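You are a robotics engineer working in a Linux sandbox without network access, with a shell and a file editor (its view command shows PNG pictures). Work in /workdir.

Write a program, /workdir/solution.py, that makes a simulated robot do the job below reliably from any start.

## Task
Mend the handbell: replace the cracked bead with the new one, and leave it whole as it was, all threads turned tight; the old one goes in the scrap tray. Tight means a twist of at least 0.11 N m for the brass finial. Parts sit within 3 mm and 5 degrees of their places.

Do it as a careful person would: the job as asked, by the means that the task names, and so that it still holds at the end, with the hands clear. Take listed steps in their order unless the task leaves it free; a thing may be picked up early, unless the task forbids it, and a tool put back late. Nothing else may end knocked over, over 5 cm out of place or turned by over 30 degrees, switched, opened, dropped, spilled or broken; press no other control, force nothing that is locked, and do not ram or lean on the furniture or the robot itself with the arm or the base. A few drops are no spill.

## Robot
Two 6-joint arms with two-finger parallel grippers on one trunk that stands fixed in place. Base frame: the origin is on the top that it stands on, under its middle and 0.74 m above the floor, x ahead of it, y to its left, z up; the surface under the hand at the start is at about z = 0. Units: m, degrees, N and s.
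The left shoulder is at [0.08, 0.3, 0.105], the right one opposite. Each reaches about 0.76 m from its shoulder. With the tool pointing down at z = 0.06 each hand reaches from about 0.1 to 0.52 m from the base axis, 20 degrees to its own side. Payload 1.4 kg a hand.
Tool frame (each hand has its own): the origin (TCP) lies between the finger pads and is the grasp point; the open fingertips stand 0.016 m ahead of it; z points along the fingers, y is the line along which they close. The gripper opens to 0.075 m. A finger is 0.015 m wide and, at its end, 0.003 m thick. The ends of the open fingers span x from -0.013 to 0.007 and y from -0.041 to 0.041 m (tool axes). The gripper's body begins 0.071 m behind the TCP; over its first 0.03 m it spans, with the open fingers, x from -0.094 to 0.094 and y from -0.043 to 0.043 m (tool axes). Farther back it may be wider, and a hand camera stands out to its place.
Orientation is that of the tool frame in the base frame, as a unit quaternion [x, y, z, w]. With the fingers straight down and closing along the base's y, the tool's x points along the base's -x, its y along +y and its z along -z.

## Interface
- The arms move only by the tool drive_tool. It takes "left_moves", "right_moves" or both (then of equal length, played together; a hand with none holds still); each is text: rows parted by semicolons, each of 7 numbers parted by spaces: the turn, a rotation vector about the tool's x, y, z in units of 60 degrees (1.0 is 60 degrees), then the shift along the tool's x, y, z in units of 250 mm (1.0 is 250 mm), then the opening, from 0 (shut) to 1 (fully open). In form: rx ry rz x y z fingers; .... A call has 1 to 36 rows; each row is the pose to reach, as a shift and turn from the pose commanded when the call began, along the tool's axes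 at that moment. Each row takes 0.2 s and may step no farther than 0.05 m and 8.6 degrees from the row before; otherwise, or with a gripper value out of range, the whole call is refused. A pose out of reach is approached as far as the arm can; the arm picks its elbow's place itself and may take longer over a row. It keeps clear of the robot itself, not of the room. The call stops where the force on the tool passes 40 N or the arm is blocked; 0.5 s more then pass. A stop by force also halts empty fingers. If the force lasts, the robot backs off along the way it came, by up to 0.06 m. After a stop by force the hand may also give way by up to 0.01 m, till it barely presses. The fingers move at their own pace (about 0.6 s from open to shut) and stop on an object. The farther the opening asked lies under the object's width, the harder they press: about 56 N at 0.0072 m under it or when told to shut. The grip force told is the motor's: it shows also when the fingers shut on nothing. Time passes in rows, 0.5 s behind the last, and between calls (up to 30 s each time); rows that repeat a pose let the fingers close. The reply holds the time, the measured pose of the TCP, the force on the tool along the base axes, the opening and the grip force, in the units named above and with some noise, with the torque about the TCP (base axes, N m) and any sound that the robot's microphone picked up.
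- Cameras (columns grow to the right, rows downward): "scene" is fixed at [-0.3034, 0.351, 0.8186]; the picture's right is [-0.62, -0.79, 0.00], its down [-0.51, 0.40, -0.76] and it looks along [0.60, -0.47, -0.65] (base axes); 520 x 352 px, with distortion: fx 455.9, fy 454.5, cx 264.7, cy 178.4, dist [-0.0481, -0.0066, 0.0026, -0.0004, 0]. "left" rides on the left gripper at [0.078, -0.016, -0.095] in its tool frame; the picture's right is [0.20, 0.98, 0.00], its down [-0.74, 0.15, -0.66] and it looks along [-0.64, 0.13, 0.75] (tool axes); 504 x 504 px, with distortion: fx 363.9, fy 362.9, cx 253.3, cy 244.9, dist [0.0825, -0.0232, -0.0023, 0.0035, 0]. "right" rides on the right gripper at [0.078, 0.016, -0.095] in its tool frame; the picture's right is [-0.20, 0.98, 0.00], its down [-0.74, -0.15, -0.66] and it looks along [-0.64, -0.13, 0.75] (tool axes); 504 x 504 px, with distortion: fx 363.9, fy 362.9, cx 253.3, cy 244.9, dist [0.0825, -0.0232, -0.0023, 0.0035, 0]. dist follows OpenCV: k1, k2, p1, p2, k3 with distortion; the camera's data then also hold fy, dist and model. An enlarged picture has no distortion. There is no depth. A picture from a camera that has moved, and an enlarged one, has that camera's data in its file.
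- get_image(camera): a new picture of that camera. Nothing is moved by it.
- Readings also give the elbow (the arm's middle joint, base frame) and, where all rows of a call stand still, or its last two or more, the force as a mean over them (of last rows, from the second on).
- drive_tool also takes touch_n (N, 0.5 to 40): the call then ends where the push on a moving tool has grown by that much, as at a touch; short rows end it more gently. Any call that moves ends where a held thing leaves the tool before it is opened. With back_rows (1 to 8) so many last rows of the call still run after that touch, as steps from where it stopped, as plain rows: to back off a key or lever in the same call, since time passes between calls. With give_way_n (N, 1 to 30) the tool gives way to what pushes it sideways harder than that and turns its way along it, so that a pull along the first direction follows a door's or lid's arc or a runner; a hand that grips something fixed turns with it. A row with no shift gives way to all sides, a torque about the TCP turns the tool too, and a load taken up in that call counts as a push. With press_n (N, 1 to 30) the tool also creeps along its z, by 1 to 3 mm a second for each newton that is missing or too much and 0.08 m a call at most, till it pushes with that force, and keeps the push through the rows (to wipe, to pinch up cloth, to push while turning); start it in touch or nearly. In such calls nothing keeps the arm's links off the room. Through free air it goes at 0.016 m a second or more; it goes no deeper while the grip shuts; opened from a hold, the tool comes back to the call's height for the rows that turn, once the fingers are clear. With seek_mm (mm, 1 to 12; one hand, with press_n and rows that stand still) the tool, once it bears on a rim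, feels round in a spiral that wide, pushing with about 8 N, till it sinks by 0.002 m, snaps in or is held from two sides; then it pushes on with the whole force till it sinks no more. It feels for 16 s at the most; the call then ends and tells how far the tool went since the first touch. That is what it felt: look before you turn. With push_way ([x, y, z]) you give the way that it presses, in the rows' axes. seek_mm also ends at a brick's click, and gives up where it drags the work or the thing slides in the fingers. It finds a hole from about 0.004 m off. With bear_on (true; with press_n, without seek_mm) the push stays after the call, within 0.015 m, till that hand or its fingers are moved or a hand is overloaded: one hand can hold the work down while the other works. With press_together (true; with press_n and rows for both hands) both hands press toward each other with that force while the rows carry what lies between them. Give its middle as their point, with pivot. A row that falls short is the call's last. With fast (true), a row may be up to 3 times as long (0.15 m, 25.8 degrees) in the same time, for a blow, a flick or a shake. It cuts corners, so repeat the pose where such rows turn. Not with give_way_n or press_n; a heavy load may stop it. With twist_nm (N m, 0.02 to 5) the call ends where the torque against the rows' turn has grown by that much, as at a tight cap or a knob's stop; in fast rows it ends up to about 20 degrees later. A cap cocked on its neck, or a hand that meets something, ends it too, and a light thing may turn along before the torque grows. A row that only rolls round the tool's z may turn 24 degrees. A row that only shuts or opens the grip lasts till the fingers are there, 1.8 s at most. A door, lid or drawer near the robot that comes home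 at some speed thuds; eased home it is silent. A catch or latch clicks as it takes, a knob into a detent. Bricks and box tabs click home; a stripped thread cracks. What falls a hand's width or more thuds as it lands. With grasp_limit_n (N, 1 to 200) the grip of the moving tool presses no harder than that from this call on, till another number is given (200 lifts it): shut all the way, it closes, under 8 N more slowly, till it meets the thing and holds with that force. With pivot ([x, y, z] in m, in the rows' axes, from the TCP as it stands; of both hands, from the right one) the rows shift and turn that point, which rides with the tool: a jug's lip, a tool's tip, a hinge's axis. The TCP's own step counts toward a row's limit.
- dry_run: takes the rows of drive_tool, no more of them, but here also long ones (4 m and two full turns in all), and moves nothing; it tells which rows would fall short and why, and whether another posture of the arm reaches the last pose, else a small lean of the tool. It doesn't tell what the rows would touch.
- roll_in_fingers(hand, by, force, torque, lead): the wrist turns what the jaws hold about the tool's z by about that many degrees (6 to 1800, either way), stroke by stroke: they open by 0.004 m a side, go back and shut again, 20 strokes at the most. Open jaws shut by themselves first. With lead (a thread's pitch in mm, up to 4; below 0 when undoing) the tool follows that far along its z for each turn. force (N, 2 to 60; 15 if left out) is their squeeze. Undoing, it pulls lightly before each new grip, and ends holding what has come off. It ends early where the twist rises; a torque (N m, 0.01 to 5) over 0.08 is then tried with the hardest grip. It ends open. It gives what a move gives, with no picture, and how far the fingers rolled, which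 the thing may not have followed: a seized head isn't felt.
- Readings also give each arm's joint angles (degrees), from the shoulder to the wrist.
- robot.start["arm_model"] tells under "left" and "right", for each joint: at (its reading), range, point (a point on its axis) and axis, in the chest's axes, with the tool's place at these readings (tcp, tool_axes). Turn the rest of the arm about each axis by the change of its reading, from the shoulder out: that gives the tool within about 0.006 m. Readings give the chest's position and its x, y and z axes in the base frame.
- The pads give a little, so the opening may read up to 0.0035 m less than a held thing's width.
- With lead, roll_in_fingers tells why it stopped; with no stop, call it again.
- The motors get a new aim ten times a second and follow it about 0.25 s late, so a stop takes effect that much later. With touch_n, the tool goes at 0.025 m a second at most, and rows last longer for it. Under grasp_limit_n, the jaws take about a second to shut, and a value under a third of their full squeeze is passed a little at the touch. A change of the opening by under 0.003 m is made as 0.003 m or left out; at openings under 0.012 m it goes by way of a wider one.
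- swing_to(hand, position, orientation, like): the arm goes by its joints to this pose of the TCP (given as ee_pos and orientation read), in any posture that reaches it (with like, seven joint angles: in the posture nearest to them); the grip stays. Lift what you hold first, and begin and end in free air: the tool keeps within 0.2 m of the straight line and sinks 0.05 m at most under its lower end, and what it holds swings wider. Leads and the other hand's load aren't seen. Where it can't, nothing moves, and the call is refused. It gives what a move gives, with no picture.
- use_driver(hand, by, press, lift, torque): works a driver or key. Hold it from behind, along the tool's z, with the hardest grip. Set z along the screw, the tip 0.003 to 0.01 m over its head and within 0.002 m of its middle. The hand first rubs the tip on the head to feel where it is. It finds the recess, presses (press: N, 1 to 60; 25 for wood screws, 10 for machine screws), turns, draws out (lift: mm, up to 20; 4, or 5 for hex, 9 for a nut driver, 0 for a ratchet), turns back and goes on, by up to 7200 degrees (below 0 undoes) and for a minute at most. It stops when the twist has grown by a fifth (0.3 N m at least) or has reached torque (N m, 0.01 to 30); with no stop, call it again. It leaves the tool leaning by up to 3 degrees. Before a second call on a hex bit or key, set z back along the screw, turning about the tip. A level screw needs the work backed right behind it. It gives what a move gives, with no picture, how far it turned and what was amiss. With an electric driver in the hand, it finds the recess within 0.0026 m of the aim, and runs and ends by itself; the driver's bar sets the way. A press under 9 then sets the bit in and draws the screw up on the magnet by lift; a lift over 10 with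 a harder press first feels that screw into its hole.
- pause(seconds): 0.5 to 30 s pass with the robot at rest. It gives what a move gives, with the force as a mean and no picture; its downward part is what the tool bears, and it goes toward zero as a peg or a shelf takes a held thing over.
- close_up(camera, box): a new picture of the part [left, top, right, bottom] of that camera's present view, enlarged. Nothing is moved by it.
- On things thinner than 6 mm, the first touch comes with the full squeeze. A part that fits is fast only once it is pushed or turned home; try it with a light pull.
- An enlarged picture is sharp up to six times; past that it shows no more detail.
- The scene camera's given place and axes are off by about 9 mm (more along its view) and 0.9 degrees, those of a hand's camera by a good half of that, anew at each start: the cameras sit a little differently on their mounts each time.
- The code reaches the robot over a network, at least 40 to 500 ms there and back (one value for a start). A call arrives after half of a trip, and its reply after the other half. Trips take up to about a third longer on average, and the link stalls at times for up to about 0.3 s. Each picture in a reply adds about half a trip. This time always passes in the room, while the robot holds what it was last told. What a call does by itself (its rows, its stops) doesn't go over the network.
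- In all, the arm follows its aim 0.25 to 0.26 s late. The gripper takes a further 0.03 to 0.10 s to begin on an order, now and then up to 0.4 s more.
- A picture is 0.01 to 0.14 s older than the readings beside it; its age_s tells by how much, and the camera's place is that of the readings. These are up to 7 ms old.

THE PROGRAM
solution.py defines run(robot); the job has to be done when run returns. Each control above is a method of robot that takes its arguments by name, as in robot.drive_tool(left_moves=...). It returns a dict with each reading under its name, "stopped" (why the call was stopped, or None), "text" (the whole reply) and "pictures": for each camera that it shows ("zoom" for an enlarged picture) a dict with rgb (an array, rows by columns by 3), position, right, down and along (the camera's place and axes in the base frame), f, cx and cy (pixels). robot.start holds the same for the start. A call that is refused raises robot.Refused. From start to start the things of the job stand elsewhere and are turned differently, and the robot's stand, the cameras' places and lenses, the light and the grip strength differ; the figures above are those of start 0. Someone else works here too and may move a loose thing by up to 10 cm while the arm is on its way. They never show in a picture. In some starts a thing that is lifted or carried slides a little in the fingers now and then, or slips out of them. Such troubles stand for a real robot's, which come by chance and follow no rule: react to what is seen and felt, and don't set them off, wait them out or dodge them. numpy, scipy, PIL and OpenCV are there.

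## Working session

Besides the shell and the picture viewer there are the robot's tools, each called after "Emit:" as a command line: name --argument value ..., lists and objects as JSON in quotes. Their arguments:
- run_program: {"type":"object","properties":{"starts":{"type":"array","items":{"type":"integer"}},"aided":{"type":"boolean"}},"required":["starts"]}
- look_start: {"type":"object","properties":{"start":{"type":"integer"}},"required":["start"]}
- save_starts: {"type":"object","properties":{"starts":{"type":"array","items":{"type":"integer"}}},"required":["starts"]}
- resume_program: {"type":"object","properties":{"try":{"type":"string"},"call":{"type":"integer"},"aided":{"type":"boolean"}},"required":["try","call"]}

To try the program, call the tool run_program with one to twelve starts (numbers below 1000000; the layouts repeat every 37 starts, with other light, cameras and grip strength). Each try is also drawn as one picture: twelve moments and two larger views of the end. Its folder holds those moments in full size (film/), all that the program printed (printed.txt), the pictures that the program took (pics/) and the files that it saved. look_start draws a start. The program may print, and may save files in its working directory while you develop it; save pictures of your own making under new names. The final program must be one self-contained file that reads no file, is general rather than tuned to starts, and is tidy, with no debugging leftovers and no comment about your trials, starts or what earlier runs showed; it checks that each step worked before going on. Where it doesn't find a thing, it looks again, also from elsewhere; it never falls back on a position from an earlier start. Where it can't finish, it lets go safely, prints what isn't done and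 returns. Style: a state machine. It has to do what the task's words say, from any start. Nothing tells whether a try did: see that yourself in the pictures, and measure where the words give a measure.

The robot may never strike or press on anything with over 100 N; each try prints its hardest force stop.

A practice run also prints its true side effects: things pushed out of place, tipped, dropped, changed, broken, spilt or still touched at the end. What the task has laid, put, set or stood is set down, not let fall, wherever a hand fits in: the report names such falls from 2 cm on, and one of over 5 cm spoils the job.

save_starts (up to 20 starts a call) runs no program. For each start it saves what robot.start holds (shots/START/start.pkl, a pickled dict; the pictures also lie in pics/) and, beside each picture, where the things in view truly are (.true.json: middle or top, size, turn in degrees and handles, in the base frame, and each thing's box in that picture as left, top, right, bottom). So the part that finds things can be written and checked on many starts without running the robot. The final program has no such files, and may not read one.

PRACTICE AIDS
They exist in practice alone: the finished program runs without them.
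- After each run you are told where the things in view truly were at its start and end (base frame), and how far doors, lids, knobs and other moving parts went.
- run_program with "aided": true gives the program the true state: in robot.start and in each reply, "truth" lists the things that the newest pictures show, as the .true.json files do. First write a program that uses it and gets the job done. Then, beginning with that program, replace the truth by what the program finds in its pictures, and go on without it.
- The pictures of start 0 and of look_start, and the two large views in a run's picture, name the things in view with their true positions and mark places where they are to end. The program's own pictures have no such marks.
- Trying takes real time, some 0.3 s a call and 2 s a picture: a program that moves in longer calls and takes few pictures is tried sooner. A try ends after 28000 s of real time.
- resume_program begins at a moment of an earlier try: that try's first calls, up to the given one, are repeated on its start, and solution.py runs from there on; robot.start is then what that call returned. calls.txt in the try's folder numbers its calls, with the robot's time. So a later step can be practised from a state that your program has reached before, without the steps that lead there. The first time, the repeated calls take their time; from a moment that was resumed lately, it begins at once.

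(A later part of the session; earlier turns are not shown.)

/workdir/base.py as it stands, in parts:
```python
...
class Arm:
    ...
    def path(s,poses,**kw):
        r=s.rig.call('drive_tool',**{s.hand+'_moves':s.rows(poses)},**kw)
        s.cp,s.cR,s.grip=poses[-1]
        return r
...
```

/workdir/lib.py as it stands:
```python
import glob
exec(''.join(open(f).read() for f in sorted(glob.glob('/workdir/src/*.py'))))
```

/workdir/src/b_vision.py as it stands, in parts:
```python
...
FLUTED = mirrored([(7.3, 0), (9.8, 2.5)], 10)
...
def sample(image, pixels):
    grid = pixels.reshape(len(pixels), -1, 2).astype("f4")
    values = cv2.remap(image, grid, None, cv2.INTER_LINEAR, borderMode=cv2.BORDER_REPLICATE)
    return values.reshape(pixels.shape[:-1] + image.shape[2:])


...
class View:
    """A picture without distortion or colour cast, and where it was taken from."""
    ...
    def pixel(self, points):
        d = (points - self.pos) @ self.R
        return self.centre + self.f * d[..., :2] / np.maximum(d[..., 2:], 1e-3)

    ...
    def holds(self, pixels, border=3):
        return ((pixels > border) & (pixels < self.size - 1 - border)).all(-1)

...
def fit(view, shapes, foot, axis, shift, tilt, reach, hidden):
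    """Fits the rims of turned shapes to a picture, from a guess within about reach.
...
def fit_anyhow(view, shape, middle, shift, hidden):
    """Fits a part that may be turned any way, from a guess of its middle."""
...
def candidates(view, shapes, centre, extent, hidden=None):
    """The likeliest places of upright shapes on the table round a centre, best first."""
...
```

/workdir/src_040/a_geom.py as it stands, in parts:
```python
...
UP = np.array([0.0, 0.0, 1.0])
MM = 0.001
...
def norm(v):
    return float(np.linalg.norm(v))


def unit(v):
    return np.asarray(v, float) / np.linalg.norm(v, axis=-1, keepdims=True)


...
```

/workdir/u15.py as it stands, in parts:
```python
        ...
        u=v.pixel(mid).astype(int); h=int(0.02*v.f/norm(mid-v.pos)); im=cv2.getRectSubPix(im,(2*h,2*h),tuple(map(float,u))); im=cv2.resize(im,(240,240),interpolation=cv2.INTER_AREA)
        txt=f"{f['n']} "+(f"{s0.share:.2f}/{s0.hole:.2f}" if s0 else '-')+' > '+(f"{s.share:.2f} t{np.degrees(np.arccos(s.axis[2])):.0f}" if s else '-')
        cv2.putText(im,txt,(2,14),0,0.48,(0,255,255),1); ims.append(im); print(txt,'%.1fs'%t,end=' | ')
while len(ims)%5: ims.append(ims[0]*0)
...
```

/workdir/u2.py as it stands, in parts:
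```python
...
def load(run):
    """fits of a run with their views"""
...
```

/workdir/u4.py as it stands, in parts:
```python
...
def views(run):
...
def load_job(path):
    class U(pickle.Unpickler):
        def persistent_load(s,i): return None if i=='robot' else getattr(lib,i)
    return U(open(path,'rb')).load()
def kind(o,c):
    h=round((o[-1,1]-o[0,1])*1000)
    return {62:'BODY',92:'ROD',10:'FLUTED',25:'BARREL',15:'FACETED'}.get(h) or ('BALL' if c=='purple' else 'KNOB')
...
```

View /workdir/v/m.png

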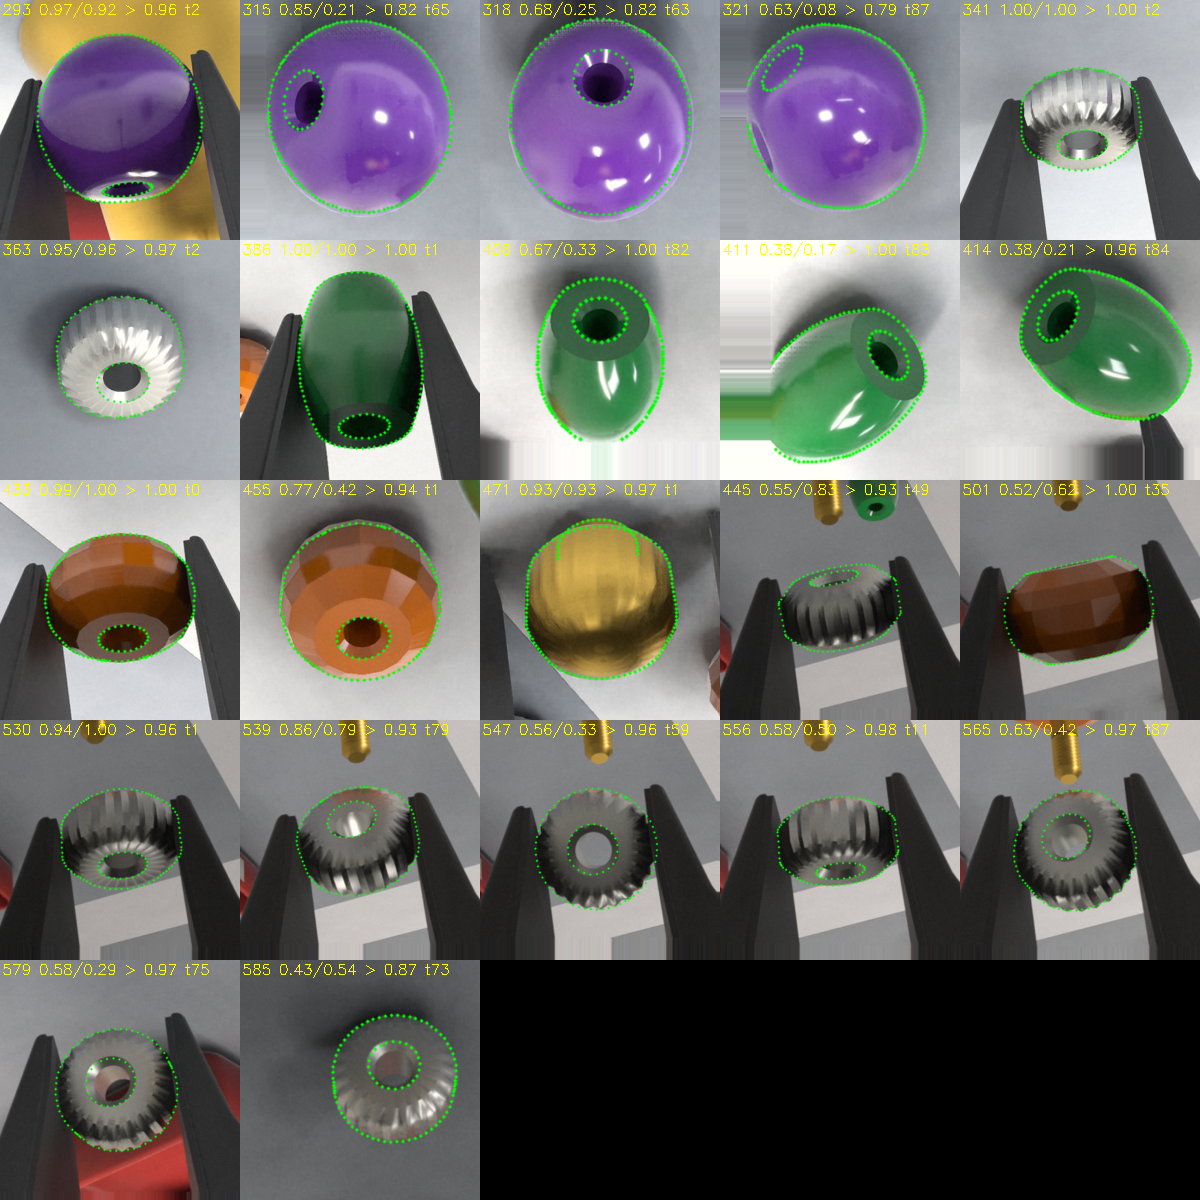

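```bash
cd /workdir && cat > u16.py <<'E'
from u4 import *
sc=lambda s: s.share+0.5*s.hole if s else 0
for run in sys.argv[1:]:
    n=0; out=[]
    for f in views('runs/'+run):
        if len(f['shapes'])>1 or f['state'] not in('park','fetch','thread','scrap','survey') or not f['ok']: continue
        v=f['view']; o,c=f['shapes'][0]; k=kind(o,c); foot,axis,shift,tilt,reach=f['args']
        if shift[0,0]<3e-7 or f['n']>(445 if '27' in run else 9999): continue
        s0=fit(v,f['shapes'],foot,axis,shift,tilt,reach,f['hidden']); n+=1
        if s0 and s0.share>0.9 and s0.hole>0.85: continue
        mid=(s0.foot+s0.axis*o[-1,1]/2) if s0 else foot+axis*o[-1,1]/2
        s=fit_anyhow(v,f['shapes'][0],mid,shift,f['hidden'])
        out.append(f"{f['n']}{k[:3]}{f['state'][0]} {sc(s0):.2f}>{sc(s):.2f} t{np.degrees(np.arccos(s.axis[2])) if s else -1:.0f}")
    print(run,n,' | '.join(out))
E
python u16.py 035_start11 035_start36 039_start10 039_start27 039_start31
```

```text
035_start11 46 75BALs 1.20>1.50 t2 | 229FACp 1.12>1.29 t3 | 378FACf 1.38>1.44 t3
035_start36 49 250BARp 1.26>1.48 t2 | 274FLUp 1.15>1.33 t3 | 342BALf 1.09>1.20 t15 | 344BALf 0.98>1.15 t23 | 346BALf 0.89>1.13 t23 | 349BALf 1.28>1.25 t2 | 360BALp 1.17>1.27 t0 | 364BALf 1.18>1.30 t7 | 387FLUf 1.11>1.39 t2 | 397FLUf 1.38>1.44 t5
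039_start10 48 68BALs 1.34>1.50 t2 | 216FACp 1.03>1.17 t3 | 280BALf 1.34>1.36 t1 | 332BARf 1.27>1.44 t1 | 358FACf 0.99>1.43 t0 | 360FACf 1.40>1.43 t0 | 362FACf 1.40>1.38 t1
039_start27 21 386BALf 1.11>1.40 t2 | 407BALf 0.97>1.32 t2 | 409BALf 1.25>1.41 t2 | 431FLUf 1.37>1.38 t0 | 445FLUt 0.96>1.41 t49
039_start31 9 70BALs 1.30>1.42 t4 | 172FLUp 1.37>1.41 t1
```

```bash
cd /workdir && sed -i 's/f"{s.share:.2f} t{/f"{s.share:.2f}\/{s.hole:.2f} t{/; s/(2,14),0,0.48/(2,14),0,0.42/' u15.py && python u15.py 035_start36:342,344,346,349,360,364 039_start27:386,407,409 040_start10:315,318 039_start10:280,216,358 035_start11:229 >/dev/null; grep -A1 "#34[246] fit" runs/035_start36/log.txt | grep part | cut -c1-120
```

```text
   part new bead [ 132.5 -231.1    1. ] err[-6.5 -0.1  1. ] tilt 0 yaw -121.0
   part new bead [ 132.9 -231.2    0.2] err[-6.1 -0.2  0.2] tilt 0 yaw -121.0
   part new bead [ 133.1 -231.1    0.3] err[-5.9 -0.1  0.3] tilt 0 yaw -121.0
```

View /workdir/v/m.png

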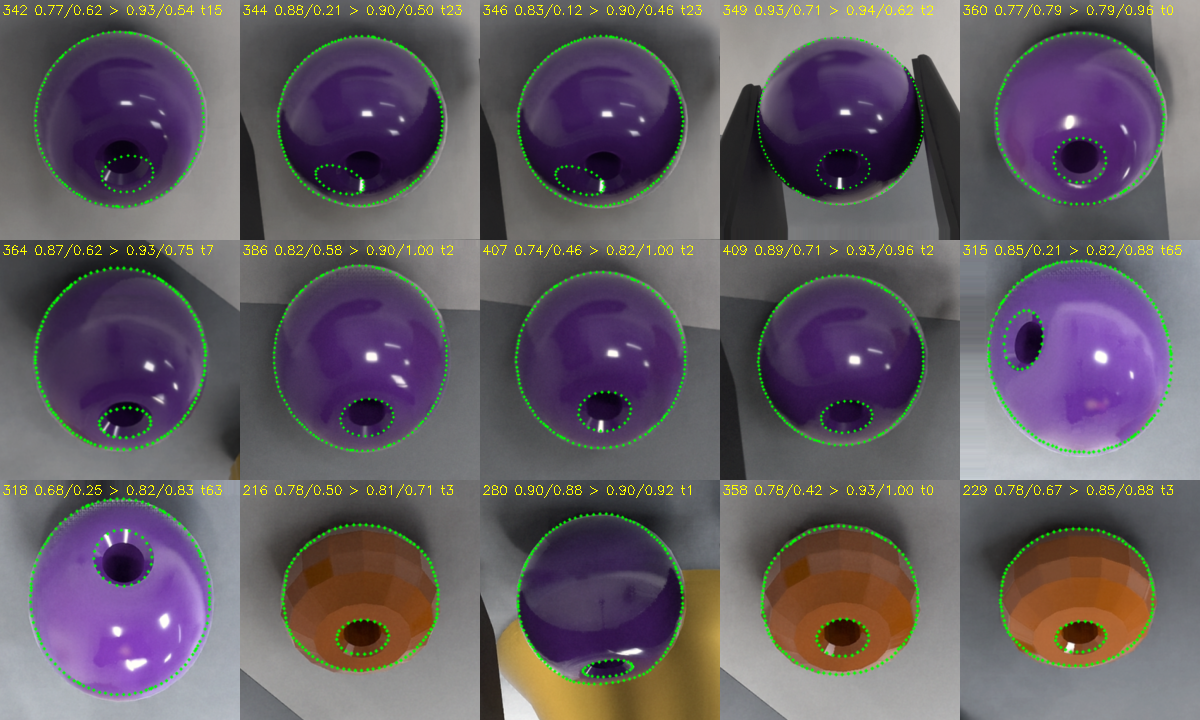

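```bash
cd /workdir && ls runs/039_start27/pics | sed -n '1,6p;$p'; ls runs/039_start27/pics | grep -c png; sed -n 589,612p runs/039_start27/calls.txt | cut -c1-110; cat runs/039_start27/pics/$(ls runs/039_start27/pics | grep zoom.json | tail -1) | head -c 600
```

```text
000_left.json
000_left.png
000_right.json
000_right.png
000_scene.json
000_scene.png
997_scene.png
260
589 786.8 s dry_run
590 791.5 s drive_tool
591 791.6 s close_up
592 792.0 s dry_run
593 795.3 s drive_tool
594 795.5 s close_up
595 795.8 s dry_run
596 797.3 s drive_tool
597 797.5 s close_up
598 797.8 s dry_run
599 799.7 s drive_tool
600 799.8 s get_image
601 800.2 s dry_run
602 804.3 s drive_tool
603 804.5 s get_image
604 805.2 s dry_run
605 808.4 s drive_tool
606 808.6 s close_up
607 809.0 s dry_run
608 809.1 s dry_run
609 809.3 s dry_run
610 809.5 s dry_run
611 809.6 s dry_run
612 809.8 s dry_run
{"position": [0.1901, -0.1356, 0.2899], "right": [-0.5257, 0.8403, 0.1322], "down": [0.4625, 0.1518, 0.8735], "along": [0.714, 0.5204, -0.4684], "f": 1475.4, "cx": 190.3, "cy": 962.9, "age_s": 0.032}
```

```bash
cd /workdir && cat > u17.py <<'E'
from u4 import *
import json,glob,lib
def glitter(view,scale):
    rgb=cv2.GaussianBlur(view.rgb,(0,0),max(0.4*MM*scale,0.6))
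    step=np.hypot(*np.gradient(rgb.mean(2)))*max(MM*scale,1.5)/(rgb.mean(2)+20)
    colourless=np.ptp(rgb,axis=2)<0.2*rgb.max(2)
    return cv2.GaussianBlur((step/(step+K)*colourless).astype('f4'),(0,0),1.2*MM*scale)
def new_likeness(view,shapes,places):
    middles=places+0.006*UP; rays=unit(middles-view.pos); side=unit(np.cross(rays,UP)); above=np.cross(side,rays)
    g=glitter(view,view.f/norm(middles.mean((0,1))-view.pos))
    ring=lambda r:np.array([sample(g,view.pixel(middles+r*(np.cos(k)*side+np.sin(k)*above))) for k in np.arange(8)*np.pi/4])
    return view.holds(view.pixel(middles))*1.5*(np.sort(ring(0.005),0)[1:4].mean(0)-np.sort(ring(0.017),0)[5])
K=float(sys.argv[1]); old=lib.silver_likeness; ims=[]
def pics(run,lo,hi):
    for p in sorted(glob.glob(f'runs/{run}/pics/*.json')):
        n=int(os.path.basename(p).split('_')[0])
        if 'true' in p or not lo<=n<=hi: continue
        d=json.load(open(p)); d['rgb']=cv2.imread(p[:-4]+'png')[...,::-1]; yield n,p,View(d,np.ones(3))
for run,lo,hi,T in [('039_start27',586,700,(0.228,-0.048,0)),('039_start27',362,386,(0.234,-0.05,0)),('039_start31',215,240,(0.272,0.047,0)),('039_start10',262,300,(0.288,-0.231,0))]:
    job=load_job(sorted(glob.glob(f'runs/{run}/ck_*fetch*')+glob.glob(f'runs/{run}/ck_*park*'))[-1]); T=np.array(T)
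    for n,p,v in pics(run,lo,hi):
        v.rgb=v.rgb/(job.cast if v.pos[2]>0.5 else job.arm.cast).astype('f4')
        if not v.holds(v.pixel(T),25) or (T-v.pos)@v.R[:,2]<0: continue
        r=[]
        for fn in (old,new_likeness):
            lib.silver_likeness=fn; c=candidates(v,[(FLUTED,'silver')],T+[0.04,0.04,0],0.115)
            r.append(' '.join('%s%.0f'%('*'*int(norm(x-T)<0.025),fn(v,[(FLUTED,'silver')],x[None,None])[0,0]*100) for x in c))
        print(run[4:],n,'sc' if v.pos[2]>0.5 else 'h ','d%.2f f%.0f'%(norm(T-v.pos),v.f),'|',r[0],'|',r[1])
E
python u17.py 0.1
```

```text
start27 587 h  d0.33 f676 | 91 | 42 41 36
start27 590 h  d0.35 f810 |  | 45 43
start27 595 h  d0.33 f662 | 84 | 
start27 598 h  d0.36 f797 |  | 46
start27 604 h  d0.33 f645 | 95 | 57 40 41
start27 607 h  d0.35 f790 |  | 50 45
start27 613 h  d0.34 f620 | 96 73 67 | 44 37
start27 616 h  d0.36 f770 |  | 45
start27 620 h  d0.33 f649 | 100 66 | 40
start27 631 h  d0.16 f688 | 100 100 96 | 50 38 31
start27 636 h  d0.16 f1262 | 100 *73 89 | *47
start27 637 h  d0.16 f620 | 100 *65 73 | 
start27 642 sc d1.08 f1542 | *95 | 62 58 61
start27 651 h  d0.35 f364 | *100 | *56 40
start27 654 sc d1.08 f456 |  | 58 39 46
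start27 379 h  d0.31 f433 | *86 57 90 | 70 57
start27 381 h  d0.31 f435 | *83 81 93 28 | 63 59
start10 283 h  d0.16 f663 | 88 100 | 59
start10 288 h  d0.16 f1416 | *100 | *61
```

```bash
cd /workdir && cat >> u17.py <<'E'
        if n in (587,590,604,613,631,636,637,642,651,654,379,283):
            im=np.clip(v.rgb[...,::-1],0,255).astype('u1').copy()
            for fn,col,rad in ((old,(0,0,255),14),(new_likeness,(0,255,0),20)):
                lib.silver_likeness=fn
                for x in candidates(v,[(FLUTED,'silver')],T+[0.04,0.04,0],0.115): cv2.circle(im,tuple(v.pixel(x+0.006*UP).astype(int).tolist()),rad,col,2)
            cv2.drawMarker(im,tuple(v.pixel(T+0.006*UP).astype(int).tolist()),(255,255,0)); im=cv2.resize(im,(330,330),interpolation=cv2.INTER_AREA); cv2.putText(im,str(n),(2,14),0,0.5,(0,255,255),1); ims.append(im)
while len(ims)%4: ims.append(ims[0]*0)
cv2.imwrite('v/m.png',np.vstack([np.hstack(ims[i:i+4]) for i in range(0,len(ims),4)]))
E
python u17.py 0.1 >/dev/null
```

```text
(no output)
```

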